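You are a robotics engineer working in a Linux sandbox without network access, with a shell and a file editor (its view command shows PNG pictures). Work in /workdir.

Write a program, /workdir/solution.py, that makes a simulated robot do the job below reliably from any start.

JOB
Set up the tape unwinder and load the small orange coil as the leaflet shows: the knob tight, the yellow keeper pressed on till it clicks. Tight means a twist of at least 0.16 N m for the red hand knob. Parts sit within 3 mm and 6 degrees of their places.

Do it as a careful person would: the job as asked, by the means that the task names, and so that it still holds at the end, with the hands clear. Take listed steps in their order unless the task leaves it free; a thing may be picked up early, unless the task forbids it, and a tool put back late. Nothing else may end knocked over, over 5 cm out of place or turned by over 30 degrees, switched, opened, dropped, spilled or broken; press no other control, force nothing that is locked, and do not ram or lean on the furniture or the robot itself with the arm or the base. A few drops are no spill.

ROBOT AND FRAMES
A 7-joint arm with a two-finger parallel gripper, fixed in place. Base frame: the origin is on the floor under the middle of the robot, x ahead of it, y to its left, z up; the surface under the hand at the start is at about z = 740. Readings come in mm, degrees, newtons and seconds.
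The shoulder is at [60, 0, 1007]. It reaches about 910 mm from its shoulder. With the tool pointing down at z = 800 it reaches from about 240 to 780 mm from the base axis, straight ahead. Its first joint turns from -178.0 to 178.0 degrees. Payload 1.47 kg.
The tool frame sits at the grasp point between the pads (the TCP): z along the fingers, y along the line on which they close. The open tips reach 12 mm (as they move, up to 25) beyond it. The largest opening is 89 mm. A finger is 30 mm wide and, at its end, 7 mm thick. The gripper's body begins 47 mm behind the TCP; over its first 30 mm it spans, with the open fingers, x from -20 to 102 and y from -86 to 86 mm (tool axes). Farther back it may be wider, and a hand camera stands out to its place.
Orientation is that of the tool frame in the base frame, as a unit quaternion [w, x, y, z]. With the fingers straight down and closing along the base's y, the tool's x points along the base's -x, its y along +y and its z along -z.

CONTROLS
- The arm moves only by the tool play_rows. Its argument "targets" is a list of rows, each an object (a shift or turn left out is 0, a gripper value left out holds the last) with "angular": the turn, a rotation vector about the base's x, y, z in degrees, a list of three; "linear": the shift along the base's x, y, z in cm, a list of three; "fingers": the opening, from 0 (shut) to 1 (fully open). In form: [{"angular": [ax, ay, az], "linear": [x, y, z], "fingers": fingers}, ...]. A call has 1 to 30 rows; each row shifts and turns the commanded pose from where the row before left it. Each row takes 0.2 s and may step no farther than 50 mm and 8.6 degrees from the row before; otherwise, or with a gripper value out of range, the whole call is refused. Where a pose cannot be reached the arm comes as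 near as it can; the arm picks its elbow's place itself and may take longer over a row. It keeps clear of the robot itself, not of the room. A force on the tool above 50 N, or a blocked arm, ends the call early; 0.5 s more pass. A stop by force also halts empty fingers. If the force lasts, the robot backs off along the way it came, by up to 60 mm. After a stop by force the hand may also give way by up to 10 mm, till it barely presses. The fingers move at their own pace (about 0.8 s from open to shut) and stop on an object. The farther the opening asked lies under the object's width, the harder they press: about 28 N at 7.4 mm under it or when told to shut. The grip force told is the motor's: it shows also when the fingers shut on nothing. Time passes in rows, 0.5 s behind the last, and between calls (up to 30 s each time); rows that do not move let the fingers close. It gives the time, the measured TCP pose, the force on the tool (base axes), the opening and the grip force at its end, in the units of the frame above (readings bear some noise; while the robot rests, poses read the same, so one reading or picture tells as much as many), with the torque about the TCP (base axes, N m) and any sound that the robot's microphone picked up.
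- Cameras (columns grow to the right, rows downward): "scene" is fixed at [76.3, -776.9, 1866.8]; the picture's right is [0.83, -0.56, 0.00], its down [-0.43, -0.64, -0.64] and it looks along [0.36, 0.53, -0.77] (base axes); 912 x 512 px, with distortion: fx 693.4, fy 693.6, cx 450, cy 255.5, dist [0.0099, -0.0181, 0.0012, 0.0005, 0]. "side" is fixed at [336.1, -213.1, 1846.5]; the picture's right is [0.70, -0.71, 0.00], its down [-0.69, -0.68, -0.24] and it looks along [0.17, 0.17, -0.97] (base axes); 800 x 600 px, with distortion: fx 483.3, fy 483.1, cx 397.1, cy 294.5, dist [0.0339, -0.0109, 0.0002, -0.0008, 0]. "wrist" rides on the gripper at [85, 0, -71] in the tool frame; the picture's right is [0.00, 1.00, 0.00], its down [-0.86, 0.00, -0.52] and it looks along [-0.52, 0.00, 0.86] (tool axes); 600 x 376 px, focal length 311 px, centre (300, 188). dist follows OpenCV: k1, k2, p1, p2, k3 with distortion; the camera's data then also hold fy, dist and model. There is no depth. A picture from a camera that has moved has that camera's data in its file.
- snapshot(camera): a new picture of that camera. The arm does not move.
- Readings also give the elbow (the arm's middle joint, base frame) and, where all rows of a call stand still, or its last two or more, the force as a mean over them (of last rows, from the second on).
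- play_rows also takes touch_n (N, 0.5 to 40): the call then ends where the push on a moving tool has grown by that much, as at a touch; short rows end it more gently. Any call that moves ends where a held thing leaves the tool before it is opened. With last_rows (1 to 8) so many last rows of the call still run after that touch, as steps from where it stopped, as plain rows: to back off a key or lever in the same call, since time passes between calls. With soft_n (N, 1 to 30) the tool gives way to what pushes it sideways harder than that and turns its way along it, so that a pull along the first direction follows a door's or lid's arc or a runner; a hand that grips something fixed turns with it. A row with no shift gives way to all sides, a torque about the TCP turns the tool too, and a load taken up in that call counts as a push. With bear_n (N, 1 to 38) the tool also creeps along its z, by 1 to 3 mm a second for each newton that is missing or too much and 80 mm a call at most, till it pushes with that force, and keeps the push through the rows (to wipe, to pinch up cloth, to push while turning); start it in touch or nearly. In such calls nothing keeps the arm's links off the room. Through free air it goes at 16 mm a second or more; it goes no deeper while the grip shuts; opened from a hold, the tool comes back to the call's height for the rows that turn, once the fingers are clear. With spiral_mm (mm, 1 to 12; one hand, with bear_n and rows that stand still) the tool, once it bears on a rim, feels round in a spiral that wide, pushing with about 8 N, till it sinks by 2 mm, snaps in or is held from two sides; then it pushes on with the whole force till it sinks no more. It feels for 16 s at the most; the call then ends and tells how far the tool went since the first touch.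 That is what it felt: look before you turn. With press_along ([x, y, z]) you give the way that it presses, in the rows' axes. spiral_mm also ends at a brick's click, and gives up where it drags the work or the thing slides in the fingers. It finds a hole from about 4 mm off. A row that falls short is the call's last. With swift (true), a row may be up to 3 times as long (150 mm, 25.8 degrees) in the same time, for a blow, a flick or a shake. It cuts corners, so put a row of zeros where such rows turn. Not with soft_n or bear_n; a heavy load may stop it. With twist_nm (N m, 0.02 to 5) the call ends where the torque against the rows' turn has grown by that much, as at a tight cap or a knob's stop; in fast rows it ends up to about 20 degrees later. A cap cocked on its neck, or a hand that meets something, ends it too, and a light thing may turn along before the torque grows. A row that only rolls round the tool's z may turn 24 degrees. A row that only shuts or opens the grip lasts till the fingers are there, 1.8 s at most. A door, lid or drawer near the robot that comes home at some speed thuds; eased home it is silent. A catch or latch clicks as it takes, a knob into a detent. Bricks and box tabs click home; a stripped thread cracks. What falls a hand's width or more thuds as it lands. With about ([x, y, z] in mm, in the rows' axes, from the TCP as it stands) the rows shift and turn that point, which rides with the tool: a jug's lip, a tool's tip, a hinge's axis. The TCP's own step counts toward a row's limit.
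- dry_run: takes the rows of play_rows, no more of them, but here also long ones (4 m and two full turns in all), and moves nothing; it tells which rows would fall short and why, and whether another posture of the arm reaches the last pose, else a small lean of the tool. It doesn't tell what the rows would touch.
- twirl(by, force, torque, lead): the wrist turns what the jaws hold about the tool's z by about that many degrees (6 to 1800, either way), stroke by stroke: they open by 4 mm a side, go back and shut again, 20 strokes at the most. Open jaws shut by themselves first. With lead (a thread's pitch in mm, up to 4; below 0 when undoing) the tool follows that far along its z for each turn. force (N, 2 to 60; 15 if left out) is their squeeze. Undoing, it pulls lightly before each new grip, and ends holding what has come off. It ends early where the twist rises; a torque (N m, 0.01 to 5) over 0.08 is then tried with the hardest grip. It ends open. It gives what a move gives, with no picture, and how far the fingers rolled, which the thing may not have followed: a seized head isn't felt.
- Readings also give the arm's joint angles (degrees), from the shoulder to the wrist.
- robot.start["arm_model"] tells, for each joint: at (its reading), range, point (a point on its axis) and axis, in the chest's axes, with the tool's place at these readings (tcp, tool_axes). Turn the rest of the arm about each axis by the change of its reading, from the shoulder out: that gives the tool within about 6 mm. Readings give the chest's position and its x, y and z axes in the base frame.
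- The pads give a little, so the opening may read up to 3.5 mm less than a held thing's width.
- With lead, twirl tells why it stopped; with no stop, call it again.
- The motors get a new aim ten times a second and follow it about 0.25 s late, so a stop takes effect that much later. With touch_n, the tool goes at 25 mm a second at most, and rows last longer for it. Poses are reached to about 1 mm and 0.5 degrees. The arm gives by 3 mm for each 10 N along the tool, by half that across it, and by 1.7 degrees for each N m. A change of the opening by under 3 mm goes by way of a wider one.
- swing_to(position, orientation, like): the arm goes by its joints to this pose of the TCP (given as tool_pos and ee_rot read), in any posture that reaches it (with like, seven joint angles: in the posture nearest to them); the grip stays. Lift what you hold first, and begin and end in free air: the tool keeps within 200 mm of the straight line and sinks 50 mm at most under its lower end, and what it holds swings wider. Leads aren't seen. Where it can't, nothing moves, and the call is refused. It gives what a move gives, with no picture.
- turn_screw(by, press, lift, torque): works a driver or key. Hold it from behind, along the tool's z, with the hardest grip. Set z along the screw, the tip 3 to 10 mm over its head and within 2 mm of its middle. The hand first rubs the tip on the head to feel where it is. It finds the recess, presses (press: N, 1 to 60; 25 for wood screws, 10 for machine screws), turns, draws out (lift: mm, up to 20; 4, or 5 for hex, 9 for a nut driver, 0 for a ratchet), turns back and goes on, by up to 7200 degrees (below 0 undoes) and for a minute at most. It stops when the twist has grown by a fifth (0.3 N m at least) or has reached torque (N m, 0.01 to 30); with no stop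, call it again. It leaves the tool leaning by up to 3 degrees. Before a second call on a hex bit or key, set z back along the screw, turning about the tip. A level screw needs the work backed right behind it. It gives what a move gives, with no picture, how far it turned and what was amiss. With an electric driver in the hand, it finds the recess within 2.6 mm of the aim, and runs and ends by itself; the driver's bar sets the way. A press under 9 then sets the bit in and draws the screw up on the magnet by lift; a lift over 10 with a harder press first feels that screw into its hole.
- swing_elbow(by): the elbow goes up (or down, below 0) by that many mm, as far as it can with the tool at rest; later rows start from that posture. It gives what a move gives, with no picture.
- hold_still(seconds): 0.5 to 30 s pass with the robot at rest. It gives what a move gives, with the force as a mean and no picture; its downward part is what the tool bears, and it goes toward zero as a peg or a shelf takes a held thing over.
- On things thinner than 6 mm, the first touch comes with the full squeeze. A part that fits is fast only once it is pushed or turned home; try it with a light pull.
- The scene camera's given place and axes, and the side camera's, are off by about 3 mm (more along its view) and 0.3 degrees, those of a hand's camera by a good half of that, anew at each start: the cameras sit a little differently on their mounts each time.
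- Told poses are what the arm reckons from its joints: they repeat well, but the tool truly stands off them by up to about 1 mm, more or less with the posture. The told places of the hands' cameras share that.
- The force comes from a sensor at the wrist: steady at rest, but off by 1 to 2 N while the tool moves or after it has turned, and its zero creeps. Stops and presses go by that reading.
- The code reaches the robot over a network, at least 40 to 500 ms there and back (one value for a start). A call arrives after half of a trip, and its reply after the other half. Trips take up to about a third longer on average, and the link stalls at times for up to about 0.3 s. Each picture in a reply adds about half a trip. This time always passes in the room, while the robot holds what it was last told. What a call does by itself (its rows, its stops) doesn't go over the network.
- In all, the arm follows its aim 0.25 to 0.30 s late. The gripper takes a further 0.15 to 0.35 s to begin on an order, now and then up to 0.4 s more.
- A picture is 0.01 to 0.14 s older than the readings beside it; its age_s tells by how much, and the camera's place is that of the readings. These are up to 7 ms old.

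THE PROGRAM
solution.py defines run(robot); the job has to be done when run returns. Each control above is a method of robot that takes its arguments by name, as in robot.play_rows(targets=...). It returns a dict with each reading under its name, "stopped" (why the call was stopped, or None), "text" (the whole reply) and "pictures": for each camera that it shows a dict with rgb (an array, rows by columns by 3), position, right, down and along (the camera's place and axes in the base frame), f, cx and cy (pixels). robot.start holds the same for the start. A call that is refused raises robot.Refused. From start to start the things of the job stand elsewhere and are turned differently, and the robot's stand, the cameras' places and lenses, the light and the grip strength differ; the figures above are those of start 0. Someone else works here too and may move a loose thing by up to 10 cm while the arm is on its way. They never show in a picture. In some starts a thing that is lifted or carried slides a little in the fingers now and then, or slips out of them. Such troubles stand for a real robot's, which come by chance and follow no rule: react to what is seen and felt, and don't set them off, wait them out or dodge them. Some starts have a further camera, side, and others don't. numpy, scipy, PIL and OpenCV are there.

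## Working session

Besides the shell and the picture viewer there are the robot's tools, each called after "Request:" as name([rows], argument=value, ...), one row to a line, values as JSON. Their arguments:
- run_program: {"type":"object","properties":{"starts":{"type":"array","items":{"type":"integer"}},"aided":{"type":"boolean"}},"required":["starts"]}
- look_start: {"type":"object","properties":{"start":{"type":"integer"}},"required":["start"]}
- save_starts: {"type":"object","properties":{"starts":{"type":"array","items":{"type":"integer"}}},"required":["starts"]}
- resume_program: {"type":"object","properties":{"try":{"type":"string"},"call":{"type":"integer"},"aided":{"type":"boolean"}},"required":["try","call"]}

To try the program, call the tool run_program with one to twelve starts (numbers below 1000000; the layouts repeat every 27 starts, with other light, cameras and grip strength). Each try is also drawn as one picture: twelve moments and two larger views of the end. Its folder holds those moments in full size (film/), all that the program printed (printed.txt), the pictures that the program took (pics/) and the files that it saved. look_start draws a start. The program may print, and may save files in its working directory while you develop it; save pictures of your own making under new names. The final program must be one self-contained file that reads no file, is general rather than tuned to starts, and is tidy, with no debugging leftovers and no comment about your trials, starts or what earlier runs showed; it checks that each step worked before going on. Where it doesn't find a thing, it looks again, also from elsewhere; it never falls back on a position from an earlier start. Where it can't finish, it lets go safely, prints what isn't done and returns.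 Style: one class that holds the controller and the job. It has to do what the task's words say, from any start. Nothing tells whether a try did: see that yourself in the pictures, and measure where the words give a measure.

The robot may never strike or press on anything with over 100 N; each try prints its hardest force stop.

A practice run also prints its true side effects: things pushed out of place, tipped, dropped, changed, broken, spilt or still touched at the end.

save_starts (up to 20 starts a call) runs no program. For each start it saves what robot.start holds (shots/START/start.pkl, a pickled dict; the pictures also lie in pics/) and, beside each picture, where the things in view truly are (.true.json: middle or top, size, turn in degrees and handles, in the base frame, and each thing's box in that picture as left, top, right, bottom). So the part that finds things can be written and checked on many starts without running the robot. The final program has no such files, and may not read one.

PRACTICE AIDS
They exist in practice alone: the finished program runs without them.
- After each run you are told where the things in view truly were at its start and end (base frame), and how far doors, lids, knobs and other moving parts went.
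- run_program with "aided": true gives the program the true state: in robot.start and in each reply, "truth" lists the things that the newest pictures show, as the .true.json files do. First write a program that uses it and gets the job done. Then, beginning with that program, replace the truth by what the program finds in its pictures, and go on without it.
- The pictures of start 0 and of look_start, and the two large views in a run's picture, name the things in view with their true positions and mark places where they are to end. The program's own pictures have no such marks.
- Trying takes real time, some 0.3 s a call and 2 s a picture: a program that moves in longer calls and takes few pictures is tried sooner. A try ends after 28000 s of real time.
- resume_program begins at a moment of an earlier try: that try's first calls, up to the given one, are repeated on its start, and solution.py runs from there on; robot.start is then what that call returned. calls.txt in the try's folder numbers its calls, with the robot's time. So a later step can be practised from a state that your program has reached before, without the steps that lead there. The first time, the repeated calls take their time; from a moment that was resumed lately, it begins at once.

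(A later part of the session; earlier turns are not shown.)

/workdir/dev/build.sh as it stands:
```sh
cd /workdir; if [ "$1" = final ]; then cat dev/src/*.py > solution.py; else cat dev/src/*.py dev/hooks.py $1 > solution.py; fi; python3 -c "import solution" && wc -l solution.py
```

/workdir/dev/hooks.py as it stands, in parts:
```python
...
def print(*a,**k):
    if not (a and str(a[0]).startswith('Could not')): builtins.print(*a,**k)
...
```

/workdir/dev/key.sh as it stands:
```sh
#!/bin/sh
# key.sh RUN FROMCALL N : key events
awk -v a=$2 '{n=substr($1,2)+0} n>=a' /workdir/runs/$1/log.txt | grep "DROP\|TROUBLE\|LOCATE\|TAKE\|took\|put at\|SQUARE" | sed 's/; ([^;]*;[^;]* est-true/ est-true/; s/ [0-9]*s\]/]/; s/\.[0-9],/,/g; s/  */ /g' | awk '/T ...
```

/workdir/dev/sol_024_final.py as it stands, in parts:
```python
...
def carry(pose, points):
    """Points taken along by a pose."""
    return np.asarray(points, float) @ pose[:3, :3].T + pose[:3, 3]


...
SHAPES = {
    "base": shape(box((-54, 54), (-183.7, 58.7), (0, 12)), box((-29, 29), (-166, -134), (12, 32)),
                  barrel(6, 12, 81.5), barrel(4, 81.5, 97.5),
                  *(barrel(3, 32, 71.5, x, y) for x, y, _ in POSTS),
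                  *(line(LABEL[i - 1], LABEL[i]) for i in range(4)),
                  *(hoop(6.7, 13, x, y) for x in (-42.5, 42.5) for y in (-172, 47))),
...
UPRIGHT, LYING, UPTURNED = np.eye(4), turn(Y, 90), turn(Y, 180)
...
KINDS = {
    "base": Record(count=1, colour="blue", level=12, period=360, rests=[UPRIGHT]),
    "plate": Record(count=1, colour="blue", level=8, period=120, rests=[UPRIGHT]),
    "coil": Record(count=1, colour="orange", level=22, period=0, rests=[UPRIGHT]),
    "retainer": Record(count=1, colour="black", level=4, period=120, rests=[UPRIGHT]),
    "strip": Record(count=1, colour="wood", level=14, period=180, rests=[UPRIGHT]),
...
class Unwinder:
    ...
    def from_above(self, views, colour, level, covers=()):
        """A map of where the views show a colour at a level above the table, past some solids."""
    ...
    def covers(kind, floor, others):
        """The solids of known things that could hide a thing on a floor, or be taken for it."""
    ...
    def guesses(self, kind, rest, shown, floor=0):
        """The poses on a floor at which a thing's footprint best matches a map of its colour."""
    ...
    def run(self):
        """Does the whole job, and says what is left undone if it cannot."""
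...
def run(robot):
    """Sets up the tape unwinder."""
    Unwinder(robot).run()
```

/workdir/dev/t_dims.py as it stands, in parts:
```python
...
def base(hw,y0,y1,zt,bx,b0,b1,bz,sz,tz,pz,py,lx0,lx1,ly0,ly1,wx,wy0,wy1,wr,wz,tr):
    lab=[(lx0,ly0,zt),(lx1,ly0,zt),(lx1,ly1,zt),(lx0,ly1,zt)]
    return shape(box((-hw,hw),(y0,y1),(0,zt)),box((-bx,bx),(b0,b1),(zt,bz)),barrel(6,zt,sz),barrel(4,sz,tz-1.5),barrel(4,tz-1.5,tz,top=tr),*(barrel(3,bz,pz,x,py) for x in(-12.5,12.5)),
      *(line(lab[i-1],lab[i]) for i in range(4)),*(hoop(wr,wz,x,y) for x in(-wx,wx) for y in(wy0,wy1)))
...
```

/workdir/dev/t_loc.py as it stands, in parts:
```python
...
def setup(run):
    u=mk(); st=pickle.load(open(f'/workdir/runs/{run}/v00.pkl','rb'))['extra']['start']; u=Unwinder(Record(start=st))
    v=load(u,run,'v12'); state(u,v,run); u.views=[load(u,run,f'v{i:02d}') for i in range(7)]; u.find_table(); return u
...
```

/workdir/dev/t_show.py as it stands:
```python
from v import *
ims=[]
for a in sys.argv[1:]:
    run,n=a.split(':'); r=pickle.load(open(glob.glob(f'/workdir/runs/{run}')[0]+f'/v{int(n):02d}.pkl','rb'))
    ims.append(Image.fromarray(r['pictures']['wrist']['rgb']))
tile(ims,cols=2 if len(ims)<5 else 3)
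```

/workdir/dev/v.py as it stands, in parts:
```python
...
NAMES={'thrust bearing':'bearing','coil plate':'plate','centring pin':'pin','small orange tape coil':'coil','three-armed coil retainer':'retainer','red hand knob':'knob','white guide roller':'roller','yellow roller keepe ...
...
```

Request:
run_program(starts=[55,56,57,58,59,60], aided=true)

```text
start 55: the program ran to its end; ended at 1494 s after 730 calls; force stops 0; side effects: none; picture: runs/024_start55/film.png
truly, at the start (base frame, mm): thrust bearing middle [703.0, -112.0, 748.0], turned -9.0 degrees; coil plate middle [635.0, 277.0, 758.0], turned 8.0 degrees; centring pin middle [646.0, -456.0, 757.0], turned -151.0 degrees; centring pin middle [326.0, -382.0, 757.0], turned -86.0 degrees; centring pin middle [471.0, -208.0, 757.0], turned 34.0 degrees; small orange tape coil middle [700.0, -270.0, 751.0], turned 169.0 degrees; three-armed coil retainer middle [511.0, 537.0, 749.0], turned -124.0 degrees; white guide roller middle [353.0, -118.0, 755.0], turned -56.0 degrees; white guide roller middle [453.0, -151.0, 755.0], turned -165.0 degrees; red hand knob middle [379.0, -6.0, 749.0], turned -106.0 degrees; yellow roller keeper middle [765.0, -74.0, 747.0], turned 160.0 degrees
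truly, at the end (base frame, mm): thrust bearing middle [560.0, 40.0, 760.0], turned 15.0 degrees; coil plate middle [560.0, 40.0, 786.0], turned 30.0 degrees; centring pin middle [536.0, 81.0, 785.0], turned -176.0 degrees; centring pin middle [607.0, 40.0, 785.0], turned -26.0 degrees; centring pin middle [536.0, -1.0, 785.0], turned 117.0 degrees; small orange tape coil middle [560.0, 40.0, 787.0], turned -92.0 degrees; three-armed coil retainer middle [511.0, 537.0, 749.0], turned -124.0 degrees; white guide roller middle [353.0, -118.0, 755.0], turned -56.0 degrees; white guide roller middle [453.0, -151.0, 755.0], turned -165.0 degrees; red hand knob middle [379.0, -6.0, 749.0], turned -106.0 degrees; yellow roller keeper middle [765.0, -74.0, 747.0], turned 160.0 degrees
Not done: place the retainer, line up the retainer, place the knob, tighten the knob, place the roller, place the roller, place the keeper.
clock 1493.7 pictures 187

start 56: the program ran to its end; ended at 798 s after 421 calls; force stops 0; side effects: none; picture: runs/024_start56/film.png
truly, at the start (base frame, mm): thrust bearing middle [770.0, -317.0, 748.0], turned -115.0 degrees; coil plate middle [674.0, -19.0, 758.0], turned -32.0 degrees; centring pin middle [625.0, -242.0, 757.0], turned 67.0 degrees; centring pin middle [645.0, -295.0, 747.0], turned -93.0 degrees; centring pin middle [448.0, -410.0, 757.0], turned -163.0 degrees; small orange tape coil middle [676.0, -572.0, 751.0], turned 116.0 degrees; three-armed coil retainer middle [662.0, 305.0, 749.0], turned -158.0 degrees; white guide roller middle [557.0, -396.0, 755.0], turned -53.0 degrees; white guide roller middle [439.0, -321.0, 755.0], turned 123.0 degrees; red hand knob middle [446.0, -190.0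, 749.0], turned -76.0 degrees; yellow roller keeper middle [689.0, -192.0, 747.0], turned -92.0 degrees
truly, at the end (base frame, mm): thrust bearing middle [560.0, -160.0, 760.0], turned -90.0 degrees; coil plate middle [560.0, -160.0, 786.0], turned -90.0 degrees; centring pin middle [822.0, -166.0, 747.0], turned -174.0 degrees; centring pin middle [607.0, -159.0, 785.0], turned -108.0 degrees; centring pin middle [536.0, -119.0, 785.0], turned -132.0 degrees; small orange tape coil middle [676.0, -572.0, 751.0], turned 116.0 degrees; three-armed coil retainer middle [662.0, 305.0, 749.0], turned -158.0 degrees; white guide roller middle [557.0, -396.0, 755.0], turned -53.0 degrees; white guide roller middle [439.0, -321.0, 755.0], turned 123.0 degrees; red hand knob middle [330.0, -360.0, 749.0], turned -116.0 degrees; yellow roller keeper middle [520.0, -212.0, 783.0], turned -140.0 degrees; leaflet middle [929.0, -200.0, 873.0], turned -90.0 degrees
Not done: find the pin again, place the pin, line up the plate, place the coil, line up the coil, place the retainer, line up the retainer, place the knob, tighten the knob, place the roller, place the roller, place the keeper.
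clock 798.1 pictures 101

start 57: the program ran to its end; ended at 1603 s after 818 calls; force stops 0; side effects: none; picture: runs/024_start57/film.png
truly, at the start (base frame, mm): thrust bearing middle [680.0, -330.0, 748.0], turned -77.0 degrees; coil plate middle [409.0, 19.0, 758.0], turned -143.0 degrees; centring pin middle [523.0, -354.0, 757.0], turned -37.0 degrees; centring pin middle [571.0, -620.0, 757.0], turned 78.0 degrees; centring pin middle [423.0, -264.0, 757.0], turned 108.0 degrees; small orange tape coil middle [727.0, -481.0, 751.0], turned 75.0 degrees; three-armed coil retainer middle [571.0, 335.0, 749.0], turned 178.0 degrees; white guide roller middle [587.0, -367.0, 755.0], turned 157.0 degrees; white guide roller middle [448.0, -153.0, 755.0], turned -110.0 degrees; red hand knob middle [698.0, 74.0, 749.0], turned -119.0 degrees; yellow roller keeper middle [414.0, -458.0, 747.0], turned 62.0 degrees
truly, at the end (base frame, mm): thrust bearing middle [560.0, -110.0, 760.0], turned -54.0 degrees; coil plate middle [560.0, -110.0, 786.0], turned 152.0 degrees; centring pin middle [607.0, -108.0, 785.0], turned -20.0 degrees; centring pin middle [538.0, -151.0, 785.0], turned 110.0 degrees; centring pin middle [534.0, -70.0, 785.0], turned 111.0 degrees; small orange tape coil middle [560.0, -109.0, 787.0], turned 89.0 degrees; three-armed coil retainer middle [552.0, -125.0, 813.0], turned 150.0 degrees; white guide roller middle [573.0, -260.0, 787.0], turned 178.0 degrees; white guide roller middle [547.0, -260.0, 787.0], turned -111.0 degrees; red hand knob middle [560.0, -110.0, 832.0], turned -140.0 degrees; yellow roller keeper middle [560.0, -260.0, 810.0], turned 90.0 degrees; leaflet middle [868.0, -93.0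, 873.0], turned -83.0 degrees
The job is done.
clock 1603.2 pictures 181

start 58: the program ran to its end; ended at 1052 s after 571 calls; force stops 0; side effects: none; picture: runs/024_start58/film.png
truly, at the start (base frame, mm): thrust bearing middle [532.0, -457.0, 748.0], turned -24.0 degrees; coil plate middle [472.0, 256.0, 758.0], turned -92.0 degrees; centring pin middle [348.0, -3.0, 757.0], turned -167.0 degrees; centring pin middle [424.0, 59.0, 757.0], turned 160.0 degrees; centring pin middle [397.0, -403.0, 757.0], turned -54.0 degrees; small orange tape coil middle [645.0, -312.0, 751.0], turned -101.0 degrees; three-armed coil retainer middle [827.0, 384.0, 749.0], turned -156.0 degrees; white guide roller middle [465.0, 45.0, 755.0], turned 30.0 degrees; white guide roller middle [683.0, -466.0, 755.0], turned -45.0 degrees; red hand knob middle [684.0, 281.0, 749.0], turned -135.0 degrees; yellow roller keeper middle [322.0, -178.0, 747.0], turned 147.0 degrees
truly, at the end (base frame, mm): 
The job is done.
clock 1052.2 pictures 123

start 59: the program ran to its end; ended at 1139 s after 622 calls; force stops 0; side effects: none; picture: runs/024_start59/film.png
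truly, at the start (base frame, mm): thrust bearing middle [388.0, -509.0, 748.0], turned -4.0 degrees; coil plate middle [665.0, 118.0, 758.0], turned 171.0 degrees; centring pin middle [574.0, -399.0, 757.0], turned 33.0 degrees; centring pin middle [737.0, -284.0, 757.0], turned -57.0 degrees; centring pin middle [558.0, -442.0, 757.0], turned 113.0 degrees; small orange tape coil middle [766.0, -453.0, 751.0], turned -62.0 degrees; three-armed coil retainer middle [666.0, 340.0, 749.0], turned -83.0 degrees; white guide roller middle [464.0, -248.0, 755.0], turned -85.0 degrees; white guide roller middle [589.0, -544.0, 755.0], turned 162.0 degrees; red hand knob middle [372.0, 99.0, 749.0], turned 42.0 degrees; yellow roller keeper middle [358.0, -110.0, 747.0], turned 166.0 degrees
truly, at the end (base frame, mm): thrust bearing middle [560.0, -60.0, 760.0], turned 46.0 degrees; coil plate middle [560.0, -60.0, 786.0], turned 150.0 degrees; centring pin middle [536.0, -19.0, 785.0], turned 62.0 degrees; centring pin middle [536.0, -100.0, 785.0], turned -27.0 degrees; centring pin middle [607.0, -60.0, 785.0], turned 1.0 degrees; small orange tape coil middle [560.0, -60.0, 787.0], turned 88.0 degrees; three-armed coil retainer middle [577.0, -60.0, 813.0], turned -90.0 degrees; white guide roller middle [573.0, -209.0, 787.0], turned -80.0 degrees; white guide roller middle [547.0, -210.0, 787.0], turned -158.0 degrees; red hand knob middle [560.0, -60.0, 832.0], turned 33.0 degrees; yellow roller keeper middle [560.0, -210.0, 810.0], turned -90.0 degrees; leaflet middle [906.0, -46.0, 873.0], turned -90.0 degrees
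The job is done.
clock 1138.7 pictures 135

start 60: the program ran to its end; ended at 1254 s after 605 calls; force stops 0; side effects: none; picture: runs/024_start60/film.png
truly, at the start (base frame, mm): thrust bearing middle [408.0, -480.0, 748.0], turned -111.0 degrees; coil plate middle [708.0, 148.0, 758.0], turned 5.0 degrees; centring pin middle [423.0, -239.0, 757.0], turned -129.0 degrees; centring pin middle [690.0, -175.0, 757.0], turned 175.0 degrees; centring pin middle [498.0, -286.0, 757.0], turned -171.0 degrees; small orange tape coil middle [686.0, -345.0, 751.0], turned 68.0 degrees; three-armed coil retainer middle [813.0, 365.0, 749.0], turned 105.0 degrees; white guide roller middle [640.0, -128.0, 755.0], turned -60.0 degrees; white guide roller middle [412.0, -293.0, 755.0], turned 143.0 degrees; red hand knob middle [398.0, -188.0, 749.0], turned -4.0 degrees; yellow roller keeper middle [712.0, -570.0, 747.0], turned 99.0 degrees
truly, at the end (base frame, mm): thrust bearing middle [560.0, -60.0, 760.0], turned -48.0 degrees; coil plate middle [560.0, -60.0, 786.0], turned 31.0 degrees; centring pin middle [536.0, -101.0, 785.0], turned -131.0 degrees; centring pin middle [536.0, -19.0, 785.0], turned -119.0 degrees; centring pin middle [607.0, -59.0, 785.0], turned -141.0 degrees; small orange tape coil middle [559.0, -60.0, 787.0], turned 88.0 degrees; three-armed coil retainer middle [551.0, -46.0, 813.0], turned 30.0 degrees; white guide roller middle [573.0, -210.0, 787.0], turned -69.0 degrees; white guide roller middle [547.0, -210.0, 787.0], turned -170.0 degrees; red hand knob middle [560.0, -60.0, 832.0], turned 37.0 degrees; yellow roller keeper middle [560.0, -210.0, 810.0], turned 90.0 degrees; leaflet middle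 [923.0, -192.0, 873.0], turned -90.0 degrees
The job is done.
clock 1254.0 pictures 127
```

```bash
cd /workdir; sh dev/build.sh final; cp solution.py dev/sol_024_final.py; sh dev/key.sh 024_start55 200 30; echo; sh dev/key.sh 024_start56 0 50
```

```text
1525 solution.py
[206] TAKE pin (373,-280,747.0) y-35 t90.0 aside
[218] put at (283,-333,747.0) y12 t90.0 40
[228] TAKE pin (283,-333,747.0) y-167 t90.0 aside
[242] put at (450,-480,740.0) y-127 t0.0 22
[252] TAKE pin (450,-479,740.0) y-127 t0.0 seat
[263] DROP pin after 145
[252] TAKE pin (450,-479,740.0) y-127 t0.0 seat
[265] TROUBLE the pin slipped out of the fingers
[277] LOCATE pin (485,-439,747.0) y96 t90.0 0.71 est-true [ 0.1 0.9 -0. ] tilt 90
[286] LOCATE pin (485,-439,747.0) y-86 t90.0 0.72 est-true [ 0.1 1. -0. ] tilt 90
[286] TAKE pin (485,-439,747.0) y-86 t90.0 aside
[301] put at (450,-480,740.0) y-127 t0.0 13
[311] TAKE pin (449,-478,740.0) y-127 t0.0 seat
[324] put at (535,81,768.5) y-105 t0.0 19
[334] SQUARE plate (559,40,768.0) y120 t0.0
[334] TAKE coil (699,-268,740.0) y-148 t0.0 seat
[346] put at (559,40,776.0) y-50 t0.0 20
[356] SQUARE coil (559,40,776.0) y-50 t0.0
[379] LOCATE retainer (154,-143,740.0) y64 t0.0 0.17 est-true [-348.5 -665.2 0. ] tilt 0
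[401] LOCATE retainer (499,554,775.9) y85 t3.5 0.36 est-true [-9.8 34.2 36.7] tilt 0
[334] TAKE coil (699,-268,740.0) y-148 t0.0 seat
[401] TROUBLE the retainer is not to be found
[425] LOCATE retainer (312,822,740.0) y59 t0.0 0.25 est-true [-189.7 299.7 0. ] tilt 0
[447] LOCATE retainer (499,554,775.8) y85 t3.5 0.36 est-true [-9.7 34.2 36.3] tilt 0
[447] TROUBLE the retainer is not to be found
[471] LOCATE retainer (182,107,740.0) y30 t0.0 0.25 est-true [-314. -420.6 -0. ] tilt 0
[493] LOCATE retainer (502,559,796.8) y87 t7.5 0.35 est-true [-8.6 40.2 55.6] tilt 0
[493] TROUBLE the retainer is not to be found
[517] LOCATE retainer (154,-143,740.0) y63 t0.0 0.20 est-true [-349.1 -665. 0. ] tilt 0
[540] LOCATE retainer (499,554,776.0) y86 t2.7 0.36 est-true [-9.9 33.9 36.6] tilt 0

[36] TAKE bearing (769,-316,740.0) y-0 t0.0 aside
[49] put at (330,-390,740.0) y-10 t0.0 27
[59] TAKE bearing (330,-390,740.0) y-10 t0.0 seat
[71] put at (559,-160,768.0) y30 t0.0 15
[82] TAKE keeper (688,-191,740.0) y88 t0.0 aside
[92] DROP keeper after 160
[82] TAKE keeper (688,-191,740.0) y88 t0.0 aside
[94] TROUBLE the keeper slipped out of the fingers
[107] LOCATE keeper (695,-81,748.0) y97 t0.0 1.07 est-true [ 0.5 -0.2 -0.1] tilt 0
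[116] LOCATE keeper (694,-81,748.0) y97 t0.0 1.12; (679,-111,805.4) y-82 t80.1 0.06 est-true [-0.2 0. -0.1] tilt 0
[116] TAKE knob (446,-189,740.0) y10 t0.0 aside
[127] put at (330,-360,740.0) y-27 t0.0 16
[137] TAKE pin (624,-241,740.0) y-0 t0.0 aside
[147] DROP pin after 134
[137] TAKE pin (624,-241,740.0) y-0 t0.0 aside
[149] TROUBLE the pin slipped out of the fingers
[160] LOCATE pin (827,-182,747.0) y-79 t90.0 0.66 est-true [ 2.7 0.1 -0. ] tilt 90
[169] LOCATE pin (824,-181,747.0) y-72 t90.0 0.77 est-true [ 0.2 0.8 -0. ] tilt 90
[169] TAKE plate (673,-18,740.0) y58 t0.0 seat
[180] put at (559,-160,768.0) y0 t0.0 3
[190] TAKE pin (628,-293,747.0) y-176 t90.0 aside
[201] put at (346,-230,747.0) y-34 t90.0 17
[211] TAKE pin (346,-230,747.0) y-35 t90.0 aside
[224] put at (660,150,740.0) y93 t0.0 36
[234] TAKE pin (448,-409,740.0) y-0 t0.0 seat
[247] put at (535,-119,768.5) y30 t0.0 15
[257] TAKE pin (659,149,740.0) y93 t0.0 seat
[268] put at (606,-159,768.5) y61 t0.0 15
[278] TAKE pin (824,-181,747.0) y-72 t90.0 aside
[278] TROUBLE there is no way to get hold of the pin
[289] LOCATE pin (824,-182,747.0) y-77 t90.0 0.69 est-true [ 0.6 0.5 -0. ] tilt 90
[298] LOCATE pin (824,-181,747.0) y96 t90.0 0.81 est-true [ 0.4 0.9 -0. ] tilt 90
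[298] TAKE pin (824,-181,747.0) y96 t90.0 aside
[298] TROUBLE there is no way to get hold of the pin
[309] LOCATE pin (825,-181,747.0) y-80 t90.0 0.70 est-true [ 0.6 0.7 -0. ] tilt 90
[318] LOCATE pin (824,-181,747.0) y-81 t90.0 0.79 est-true [ 0.3 0.9 -0. ] tilt 90
[318] TAKE pin (824,-181,747.0) y-81 t90.0 aside
[318] TROUBLE there is no way to get hold of the pin
[329] LOCATE pin (824,-181,747.0) y-81 t90.0 0.69 est-true [ 0.6 0.8 -0. ] tilt 90
[338] LOCATE pin (824,-181,747.0) y-82 t90.0 0.81 est-true [0.3 0.9 0. ] tilt 90
[338] TAKE pin (824,-181,747.0) y-82 t90.0 aside
[338] TROUBLE there is no way to get hold of the pin
[349] LOCATE pin (824,-182,747.0) y-83 t90.0 0.69 est-true [ 0.6 0.6 -0. ] tilt 90
[358] LOCATE pin (824,-181,747.0) y-81 t90.0 0.81 est-true [ 0.4 0.9 -0. ] tilt 90
[358] TAKE pin (824,-181,747.0) y-81 t90.0 aside
[358] TROUBLE there is no way to get hold of the pin
[369] LOCATE pin (824,-182,747.0) y-81 t90.0 0.72 est-true [ 0.5 0.6 -0. ] tilt 90
[378] LOCATE pin (824,-181,747.0) y-82 t90.0 0.77 est-true [ 0.3 0.8 -0. ] tilt 90
[378] TAKE pin (824,-181,747.0) y-82 t90.0 aside
[378] TROUBLE there is no way to get hold of the pin
```

View /workdir/runs/024_start58/film.png

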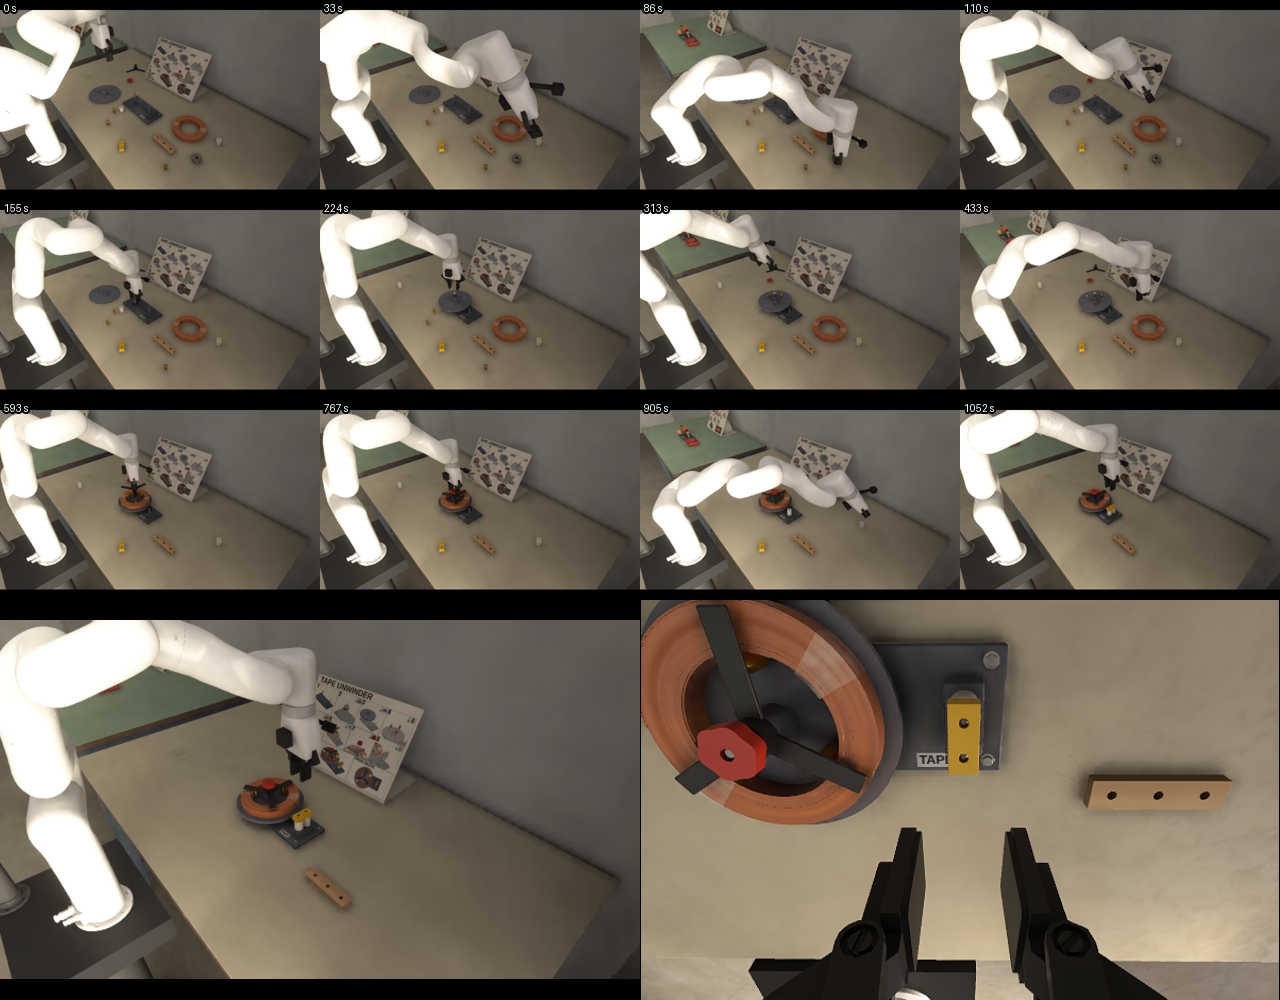

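```bash
cd /workdir; cat dev/src/c_find.py; grep "detect\|calibrated" runs/024_start55/log.txt | cut -c1-200; cd dev; python3 t_show.py 024_start55:1 024_start55:2 024_start55:3 024_start55:0
```

```text
    # ---------------------------------------------------------------- finding things

    @staticmethod
    def cells(points):
        """The map's column and row at points."""
        return np.rint((np.asarray(points)[..., :2] - MAP_CORNER) / CELL).astype(np.int32)

    def on_table(self, point):
        """Tells whether a point lies over the part of the table that has been mapped."""
        column, row = self.cells(point)
        return 0 <= column < MAP_SIZE[0] and 0 <= row < MAP_SIZE[1] and self.table[row, column] > 0

    def learn_table(self, views):
        """Takes the commonest tint of the pictures as the table's."""
        tints = np.vstack([view.colour[::4, ::4, :2].reshape(-1, 2) for view in views])
        self.table_tint = np.median(tints, axis=0)
        for _ in range(5):
            near = np.linalg.norm(tints - self.table_tint, axis=1) < 0.04
            self.table_tint = tints[near].mean(0)

    def likeness(self, view, colour):
        """How much each pixel looks like a colour."""
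        red, yellow = np.moveaxis(view.colour[..., :2] - self.table_tint, 2, 0)
        strength = np.hypot(red, yellow)
        light = view.colour[..., 2] - np.median(view.colour[..., 2][strength < 0.05])
        if colour in ("table", "print"):
            lines = np.hypot(*(slope[..., 0] for slope in view.slopes)) > 0.04
            busy = cv2.blur(4.0 * lines, (25, 25)).clip(0, 1)
            bare = (strength < 0.06) & (light > -0.8) & (busy < 0.2)
            return bare if colour == "table" else busy - bare
        if colour == "black":
            return np.clip((-0.7 - light) / 0.3, 0, 1) * (strength < 0.35)
        if colour == "white":
            return np.clip(2 * light - 6 * yellow, -0.3, 1.5) * (strength < 0.15)
        if colour == "steel":
            return np.clip(-10 * yellow + np.maximum(light, 0), -0.3, 1) * (strength < 0.25)
        hue, tolerance, least, most = HUES[colour]
        off = np.abs((np.degrees(np.arctan2(yellow, red)) - hue + 180) % 360 - 180)
        return (off < tolerance) & (strength > least) & (strength < most)

    def from_above(self, views, colour, level, covers=()):
        """A map of where the views show a colour at a level above the table, past some solids."""
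        total, count = (np.zeros(MAP_SIZE[::-1], np.float32) for _ in range(2))
        plane = np.array([[CELL, 0, MAP_CORNER[0]], [0, CELL, MAP_CORNER[1]],
                          [0, 0, TABLE + level], [0, 0, 1]])
        for view in views:
            free = np.ones(view.size[::-1], np.float32)
            for solid in [*covers, *(carry(f, solid) for f in view.fingers for solid in FINGER.solids)]:
                pixels = np.clip(self.project(view, solid)[0], -2e4, 2e4)
                cv2.fillConvexPoly(free, cv2.convexHull(pixels.astype(np.int32)), 0.0)
            free = cv2.erode(free, np.ones((5, 5)))
            lens = np.array([[view.f, 0, view.centre[0]], [0, view.f, view.centre[1]], [0, 0, 1]])
            to_pixels = lens @ np.linalg.inv(view.camera)[:3] @ plane
            for layer, image in ((total, free * self.likeness(view, colour)), (count, free)):
                layer += cv2.warpPerspective(image.astype(np.float32), to_pixels, MAP_SIZE,
                                             flags=cv2.INTER_LINEAR | cv2.WARP_INVERSE_MAP)
        return total / np.maximum(count, 0.5)

    @staticmethod
    def covers(kind, floor, others):
        """The solids of known things that could hide a thing on a floor, or be taken for it."""
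        result = []
        for other in others:
            alike = other.kind not in KINDS or KINDS[other.kind].colour == KINDS[kind].colour
            solids = (carry(other.pose, solid) for solid in SHAPES[other.kind].solids)
            result += [solid for solid in solids if alike or solid[:, 2].max() > TABLE + floor + 3]
        return result

    @staticmethod
    def resting(kind, rest):
        """The pose of a thing that rests on the table, over the origin."""
        pose = rest @ shift(*-SHAPES[kind].middle * (1 if kind == "base" else Z))
        return shift(z=TABLE - carry(pose, SHAPES[kind].corners)[:, 2].min()) @ pose

    def guesses(self, kind, rest, shown, floor=0):
        """The poses on a floor at which a thing's footprint best matches a map of its colour."""
        model, period = SHAPES[kind], KINDS[kind].period
        if rest is LYING or kind == "base":
            period = 180
        elif kind in ("plate", "knob"):
            period = 0
        half = int(model.radius / CELL) + (16 if kind == "retainer" else 6)
        poses = [turn(Z, yaw) @ self.resting(kind, rest) for yaw in range(0, period or 1, 10)]
        matches = []
        for pose in poses:
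            inside = np.zeros((2 * half + 1,) * 2, np.float32)
            for solid in model.solids:
                spots = np.rint(carry(pose, solid)[:, :2] / CELL).astype(np.int32) + half
                cv2.fillConvexPoly(inside, cv2.convexHull(spots), 1.0)
            around = cv2.dilate(inside, np.ones((11, 11))) - cv2.dilate(inside, np.ones((3, 3)))
            matches.append(cv2.filter2D(shown, -1, inside / inside.sum() - around / around.sum()))
        best, result = np.max(matches, axis=0), []
        for _ in range(KINDS[kind].count + 3):
            _, value, _, (column, row) = cv2.minMaxLoc(best)
            if value < 0.17:
                break
            pose = poses[int(np.argmax([match[row, column] for match in matches]))]
            place = shift(*MAP_CORNER + CELL * np.array([column, row]), floor)
            value *= 1.0 if self.on_table(place[:3, 3]) else 0.6
            result.append(Record(pose=place @ pose, match=value, rank=value))
            cv2.circle(best, (column, row), int(0.8 * model.radius / CELL), 0.0, -1)
        return result

    @staticmethod
    def bed(kind, pose):
        """A frame in a thing's middle that is level if the thing is, and else slopes with it."""
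        axis = pose[:3, 2]
        up = axis * axis[2] if abs(axis[2]) > 0.7 else Z - axis * axis[2]
        hinge = np.cross(Z, up / np.linalg.norm(up))
        sine = np.linalg.norm(hinge) + 1e-9
        return shift(*carry(pose, SHAPES[kind].middle)) @ turn(hinge / sine, np.degrees(np.arcsin(sine)))

    def settle(self, kind, pose, views, slack, others, spin=False):
        """Fits a resting thing along its bed; with spin, its turn there is tried anew."""
        upright = abs(pose[2, 2]) > 0.7
        swing = min(20, np.degrees(slack / SHAPES[kind].radius) + 4)
        if upright:
            swing *= KINDS[kind].period > 0
            yaws = {"base": (0, 180), "coil": (0, 180), "plate": range(0, 120, 10), "knob": (0, 20, 40)}
        else:
            yaws = {"pin": (0, 180), "knob": (0, 180)}
        bed = self.bed(kind, pose)
        fits = [self.fit(kind, about(bed, turn(Z, yaw)) @ pose, views, (slack, slack, 0, 0, 0, swing),
                         others, bed) for yaw in (yaws.get(kind, (0,)) if spin else (0,))]
        return max(fits, key=lambda fit: fit.score)

    @staticmethod
    def distinct(kind, finds):
        """The surest of some finds at each place, the surest first."""
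        kept, model = [], SHAPES[kind]
        for find in sorted(finds, key=lambda find: -find.rank):
            gaps = (carry(find.pose, model.middle) - carry(k.pose, model.middle) for k in kept)
            if all(np.linalg.norm(gap[:2]) > 0.85 * model.radius for gap in gaps):
                kept.append(find)
        return kept

    def detect(self, kind, views, others):
        """All the places where the views show a thing of a kind on the table, the surest first."""
        sort, found = KINDS[kind], []
        shown = self.from_above(views, sort.colour, sort.level, self.covers(kind, 0, others))
        for rest in sort.rests:
            for guess in self.guesses(kind, rest, shown):
                fit = self.settle(kind, guess.pose, views, 7, others, spin=True)
                odds = 0 if rest is UPRIGHT else 0.1 if kind == "pin" else -0.1
                fit.rank = fit.score + 0.3 * guess.match + odds
                if fit.rank > 0.55:
                    found.append(fit)
        return self.distinct(kind, found)

    @staticmethod
    def floor_under(point, others):
        """The height of the highest top that lies under a point."""
        tops = [TABLE]
        for other in others:
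            model = SHAPES[other.kind]
            for solid, planes in zip(model.solids, model.planes):
                top = carry(other.pose, solid)[:, 2].max()
                inside = np.linalg.inv(other.pose) @ (*point[:2], top - 1, 1)
                if top < point[2] and (planes @ inside).max() < 0:
                    tops.append(top)
        return max(tops)

    def tumble(self, kind, pose, views, others):
        """Fits a thing that may lie aslant or on top of others; it is taken as level if it can be."""
        fits = []
        for slope in SLOPES:
            fit = Record(pose=about(self.bed(kind, pose), slope) @ pose)
            for spread in ((8, 8, 12, 0, 0, 0), (2, 2, 2, 10, 10, 10), (3, 3, 3, 4, 4, 4)):
                fit = self.fit(kind, fit.pose, views, spread, others)
            fits.append(fit)
        aslant = max(fits, key=lambda fit: fit.score).pose
        if abs(aslant[2, 2]) <= 0.7:
            aslant = aslant @ turn(Z, heading(aslant[2]) - 180)
        bed = self.bed(kind, aslant)
        level = shift(*bed[:3, 3]) @ np.linalg.inv(bed) @ aslant
        drop = carry(level, SHAPES[kind].corners)[:, 2].min() - self.floor_under(bed[:3, 3], others)
        aslant, level = (self.settle(kind, start, views, 3, others, spin=True)
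                         for start in (aslant, shift(z=-drop) @ level))
        aslant.score -= 0.06
        return max(level, aslant, key=lambda fit: fit.score)

    def locate(self, kind, views, others, hints=()):
        """All the places where the views show a thing of a kind in any pose, the surest first."""
        sort, starts = KINDS[kind], list(hints)
        maps = [self.from_above(views, sort.colour, floor + sort.level, self.covers(kind, floor, others))
                for floor in FLOORS]
        for rest in sort.rests:
            guesses = [guess for floor, shown in zip(FLOORS, maps)
                       for guess in self.guesses(kind, rest, shown, floor)]
            starts += self.distinct(kind, guesses)[:5]
        found = []
        for start in starts:
            fit = self.tumble(kind, start.pose, views, others)
            rank = fit.score + 0.3 * start.match - self.doubt(kind, fit.pose, views, others)
            found.append(Record(pose=fit.pose, match=start.match, rank=rank))
        return self.distinct(kind, found)

    def doubt(self, kind, pose, views, others):
        """How much speaks against a pose: seen from one side only, inside a thing, or in the air."""
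        points = carry(pose, cloud(SHAPES[kind], SHAPES[kind].radius / 4))
        seen = sum(self.outline(kind, pose, view, others)[2] > 0.4 for view in views)
        foot = points[:, 2].min() - TABLE
        inside = foot < -4 or self.in_the_way(points, others, -3.5) is not None
        afloat = foot > 4 and self.in_the_way(points, others, 5) is None
        return 0.1 * (seen < 2) + 0.15 * inside + 0.2 * afloat
[23 42s] detect base (560.5,42.1,740.0) y0 t0.0 0.63/0.81
[36 71s] calibrated (559.3,40.9,740.0) y0 t0.0 [1.11, 1.68, 1.4, -0.03, 0.1, -0.19] 0.69
[36 71s] detect plate (633.8,277.6,740.0) y98 t0.0 0.74/1.04
[36 71s] detect coil (699.1,-269.0,740.0) y180 t0.0 0.78/0.97
[36 71s] detect retainer 
[36 71s] detect strip (479.7,-299.2,740.0) y90 t0.0 0.81/1.07
[36 71s] detect keeper (764.6,-73.4,740.0) y160 t0.0 0.71/0.97
[36 71s] detect knob (377.9,-6.0,740.0) y45 t0.0 0.77/1.04
[36 71s] detect bearing (701.7,-111.4,740.0) y0 t0.0 0.63/0.89
[36 71s] detect roller (352.5,-118.5,740.0) y-0 t0.0 0.74/0.91; (452.4,-150.9,740.0) y-0 t0.0 0.66/0.87
[36 71s] detect pin (470.5,-207.3,740.0) y0 t0.0 0.69/0.92; (325.9,-382.2,740.0) y0 t0.0 0.71/0.90; (646.0,-455.1,740.0) y-0 t0.0 0.66/0.88
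```

View /workdir/dev/z.png

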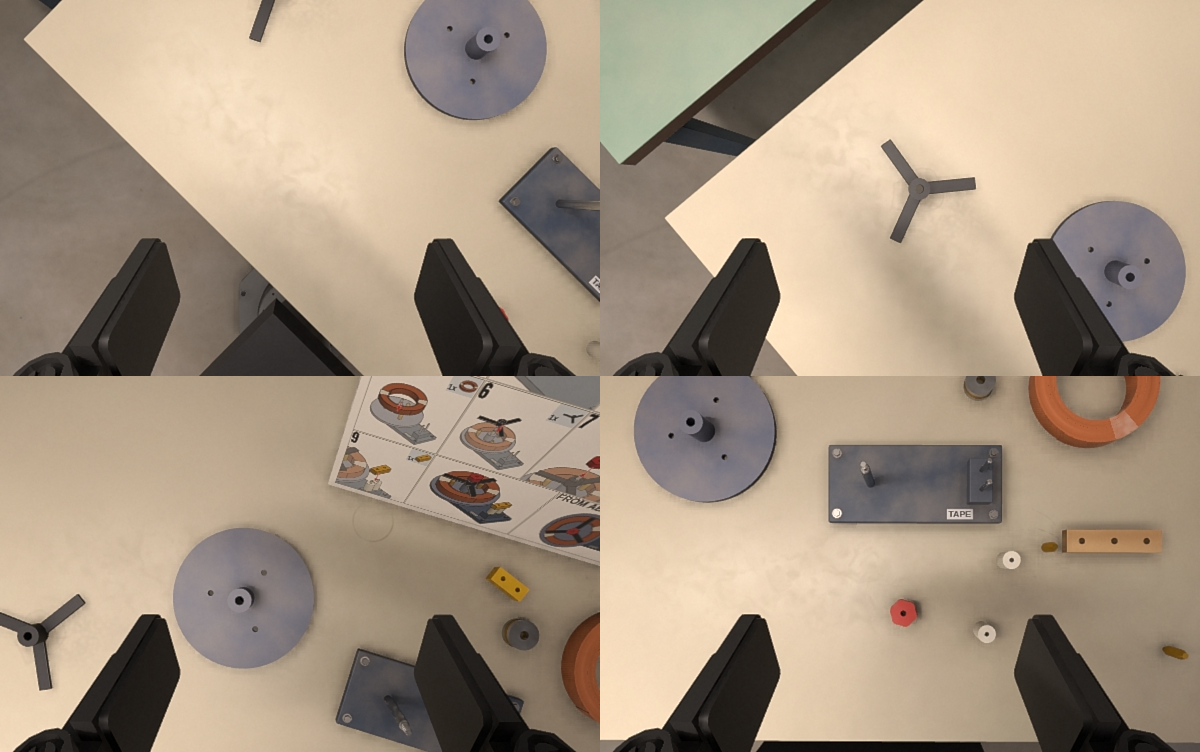

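```bash
cd /workdir/dev; cat t_sur.py; sed -n 1,75p src/b_see.py
```

```text
"""survey regression: t_sur.py GLOB... ; prints misses, false finds and the weakest true / strongest false rank"""
from t_loc import *
import multiprocessing as mp
cv2.setNumThreads(1)
def one(run):
    st=pickle.load(open(f'/workdir/runs/{run}/v00.pkl','rb'))['extra']['start']; u=Unwinder(Record(start=st))
    u.views=[load(u,run,f'v{i:02d}') for i in range(7)]; close=[load(u,run,f'v{i:02d}') for i in range(7,11)]
    u.learn_table(u.views); u.recognise(u.views,['base'])
    if u.base.state=='lost': return run+' NO BASE'
    u.find_table(); u.find_leaflet(); u.calibrate(close); u.base.state='fixed'
    truth=[]
    for v in u.views:
        for t in v.truth:
            if t['name'] in NAMES and not any(t['name']==o['name'] and np.linalg.norm(np.array(t['centre'])-o['centre'])<3 for o in truth): truth.append(t)
    out=[]; weak=(9,''); strong=(0,''); det=u.detect
    def detect(kind,views,others):
        nonlocal weak,strong
        r=det(kind,views,others); tr=[np.array(t['centre'][:2]) for t in truth if NAMES[t['name']]==kind]
        if kind=='strip':
            if not r: out.append('no strip')
            return r
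        tol=40 if kind=='retainer' else 6
        for i,f in enumerate(r):
            c=carry(f.pose,SHAPES[kind].middle)[:2]; ok=any(np.linalg.norm(c-t)<tol for t in tr)
            if ok: weak=min(weak,(round(f.rank,2),kind))
            else:
                strong=max(strong,(round(f.rank,2),kind))
                if i<KINDS[kind].count: out.append(f'FALSE {kind} {c.round()} {f.rank:.2f}')
        for t in tr:
            if not any(np.linalg.norm(carry(f.pose,SHAPES[kind].middle)[:2]-t)<tol for f in r): out.append(f'MISS {kind} {t.round()}')
        return r
    u.detect=detect; u.recognise(u.views)
    return f"{run} weak {weak[0]} {weak[1]} false {strong[0]} {strong[1]} "+'; '.join(out)
if __name__=='__main__':
    runs=sorted({os.path.basename(p) for g in sys.argv[1:] for p in glob.glob('/workdir/runs/'+g)})
    seen={}
    for r in runs: seen[r.split('start')[1]]=r
    with mp.Pool(2) as p:
        for l in p.imap(one,sorted(seen.values())): print(l.replace('_start','/'),flush=True)

class Unwinder:
    """The controller of the arm and the job itself."""

    def __init__(self, robot):
        self.robot = robot
        self.reading = robot.start
        self.bracket = np.linalg.inv(self.tool) @ self.camera_pose(robot.start["pictures"]["wrist"])
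        self.first_pose = self.tool
        self.mount = np.zeros(6)
        self.held = None
        self.clicked = False
        self.things = [Record(kind=kind, state="lost", pose=None, seat=None, finished=False)
                       for kind, about in KINDS.items() for _ in range(about.count)]
        self.base = self.part("base")
        self.shoulder = self.forward(np.array(robot.start["joint angles"]))[1][1]
        self.table = np.zeros(MAP_SIZE[::-1], np.uint8)
        self.views = []
        self.table_tint = np.zeros(2)

    # ---------------------------------------------------------------- pictures

    @property
    def tool(self):
        """The pose of the tool at the last reading."""
        pose = shift(*self.reading["tool_pos"])
        pose[:3, :3] = Rotation.from_quat(np.roll(self.reading["ee_rot"], -1)).as_matrix()
        return pose

    @staticmethod
    def camera_pose(picture):
        """The pose of a picture's camera, as told."""
        pose = shift(*picture["position"])
        pose[:3, :3] = np.c_[picture["right"], picture["down"], picture["along"]]
        return pose

    def digest(self, picture):
        """Prepares a picture of the hand camera for fitting: gradients, colours and poses."""
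        rgb = cv2.GaussianBlur(np.asarray(picture["rgb"], np.float32), (0, 0), 0.7)
        grey = rgb.mean(2)
        tones = np.dstack([grey, rgb[..., 0] - rgb[..., 1], rgb[..., 1] - rgb[..., 2]])
        level = cv2.GaussianBlur(grey, (0, 0), 6)[..., None] + 25
        slopes = [cv2.Sobel(tones, -1, dx, 1 - dx) / (8 * level) for dx in (1, 0)]
        logs = np.log(rgb + 4)
        tool = self.camera_pose(picture) @ np.linalg.inv(self.bracket)
        tool[:3, 3] = self.reading["tool_pos"]
        return Record(slopes=slopes, noise=float(np.median(np.linalg.norm(slopes[0], axis=2))),
                      colour=np.dstack([-np.diff(logs), logs.mean(2)]),
                      tool=tool, camera=tool @ self.bracket @ twist(self.mount),
                      f=picture["f"], centre=np.array([picture["cx"], picture["cy"]]) - 0.5,
                      size=np.array(grey.shape[::-1]),
                      fingers=self.fingers(tool, self.reading["width"]))

    @staticmethod
    def tip(opening):
        """How far the fingertips, which swing on links, stand beyond the grasp point."""
        return np.sqrt(55.0 ** 2 - (opening / 2 - 9.0) ** 2) - 30.0

    def fingers(self, tool, opening):
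        """The poses of the two fingers."""
        return [tool @ turn(Z, side) @ shift(0, opening / 2, self.tip(opening)) for side in (0, 180)]

    @staticmethod
    def project(view, points):
        """The pixels of points, and the points in the camera's frame."""
        local = (points - view.camera[:3, 3]) @ view.camera[:3, :3]
        return local[:, :2] / np.maximum(local[:, 2:], 1.0) * view.f + view.centre, local

    @staticmethod
    def hidden(model, pose, points, eye, slack):
        """Which points a model, shrunk by slack, hides from an eye."""
        back = np.linalg.inv(pose)
        points, eye = carry(back, points), carry(back, eye)
        result = np.zeros(len(points), bool)
        sight = eye - points
```

```bash
cd /workdir/dev; cat > t_match.py <<'E'
"""colour margins: t_match.py [kinds]; weakest footprint matches at the true places over all recorded surveys"""
from t_loc import *
import multiprocessing as mp
cv2.setNumThreads(1)
kinds=sys.argv[1:] or [k for k in KINDS if k!='strip']
def one(run):
    u=setup(run); truth=[]
    for v in u.views:
        for t in v.truth:
            if t['name'] in NAMES and not any(t['name']==o['name'] and np.linalg.norm(np.array(t['centre'])-o['centre'])<3 for o in truth): truth.append(t)
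    out=[]; order=list(KINDS)
    for kind in kinds:
        others=[t for t in u.things if t.pose is not None and (t.kind=='leaflet' and kind!='base' or t.kind in order[:order.index(kind)])]
        sort=KINDS[kind]; shown=u.from_above(u.views,sort.colour,sort.level,u.covers(kind,0,others))
        tr=[(np.array(t['centre'][:2]),t['tilt']) for t in truth if NAMES[t['name']]==kind] if kind!='base' else [(carry(u.base.pose,SHAPES['base'].middle)[:2],0)]
        gs={0:u.guesses(kind,UPRIGHT,shown)}
        for c,tilt in tr:
            g=gs[0] if tilt<45 else u.guesses(kind,LYING,shown)
            hit=[(i,x.match) for i,x in enumerate(g) if np.linalg.norm(carry(x.pose,SHAPES[kind].middle)[:2]-c)<(40 if kind=='retainer' else 12)]
            out.append((kind,round(hit[0][1],2) if hit else 0,hit[0][0]-sort.count+1 if hit else 9,run.replace('_start','/')))
    return out
if __name__=='__main__':
    seen={}
    for r in sorted(os.path.basename(p) for p in glob.glob('/workdir/runs/0[1-9]*') if os.path.exists(p+'/v12.pkl') and os.path.basename(p)>'015'): seen[r.split('start')[1]]=r
    with mp.Pool(2) as p: res=sum(p.map(one,sorted(seen.values())),[])
    print(len(seen),'starts')
    for k in kinds:
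        r=sorted(x[1:] for x in res if x[0]==k); print(k,'median',r[len(r)//2][0],'weakest',*[f'{a}@{c}' for a,b,c in r[:5]],'| outranked',*[f'{b}@{c}' for a,b,c in r if b>0][:8])
E
time timeout 570 python3 t_match.py 2>&1 | tail -12
```

```text
44 starts
base median 0.95 weakest 0.9@015/8 0.9@024/56 0.91@019/20 0.92@020/46 0.92@020/47 | outranked
plate median 0.98 weakest 0.96@015/21 0.96@023/48 0.96@024/56 0.97@015/22 0.97@016/1 | outranked
coil median 0.69 weakest 0.6@022/51 0.6@024/56 0.62@020/42 0.63@023/48 0.64@016/7 | outranked
retainer median 0.67 weakest 0@024/55 0.42@019/24 0.42@023/52 0.46@021/26 0.49@016/1 | outranked 9@024/55 1@023/52 1@021/26
keeper median 0.87 weakest 0.75@022/51 0.79@015/21 0.79@016/5 0.79@024/56 0.8@016/7 | outranked
knob median 0.86 weakest 0.8@016/14 0.81@015/8 0.81@016/12 0.81@020/41 0.82@020/45 | outranked
bearing median 0.85 weakest 0.63@022/51 0.67@020/46 0.7@016/13 0.73@020/40 0.75@023/48 | outranked
roller median 0.7 weakest 0.54@018/17 0.54@021/26 0.55@021/25 0.56@020/44 0.57@020/43 | outranked 1@024/56 1@020/46 1@016/1
pin median 0.7 weakest 0.34@023/48 0.44@020/41 0.47@016/14 0.54@015/16 0.54@015/4 | outranked
real	0m51.697s
user	1m32.604s
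sys	0m1.448s
```

```bash
cd /workdir/dev; cp src/c_find.py /tmp/c_find.bak; try(){ python3 - "$1" <<'E'
import sys
s=open('/tmp/c_find.bak').read()
s=s.replace("            return np.clip((-0.7 - light) / 0.3, 0, 1) * (strength < 0.35)\n",sys.argv[1].replace('\\n','\n')+"\n")
open('src/c_find.py','w').write(s)
E
python3 t_match.py retainer | tail -1; }
try "            return np.clip((-0.2 - light) / 0.6, 0, 1) * (strength < 0.35)"
try "            darker = cv2.morphologyEx(light, cv2.MORPH_BLACKHAT, np.ones((61, 61)))\n            return np.clip((darker - 0.25) / 0.4, 0, 1) * (strength < 0.35)"
try "            darker = cv2.morphologyEx(light, cv2.MORPH_BLACKHAT, np.ones((61, 61)))\n            return np.clip((darker - 0.15) / 0.7, 0, 1.3) * (strength < 0.35)"
```

```text
retainer median 0.84 weakest 0.63@024/55 0.66@017/15 0.69@019/24 0.69@020/42 0.71@022/51 | outranked
retainer median 0.87 weakest 0.71@020/42 0.72@017/15 0.72@019/24 0.72@020/40 0.72@024/60 | outranked
retainer median 1.01 weakest 0.73@024/55 0.83@017/15 0.84@019/24 0.84@020/42 0.85@016/1 | outranked
```

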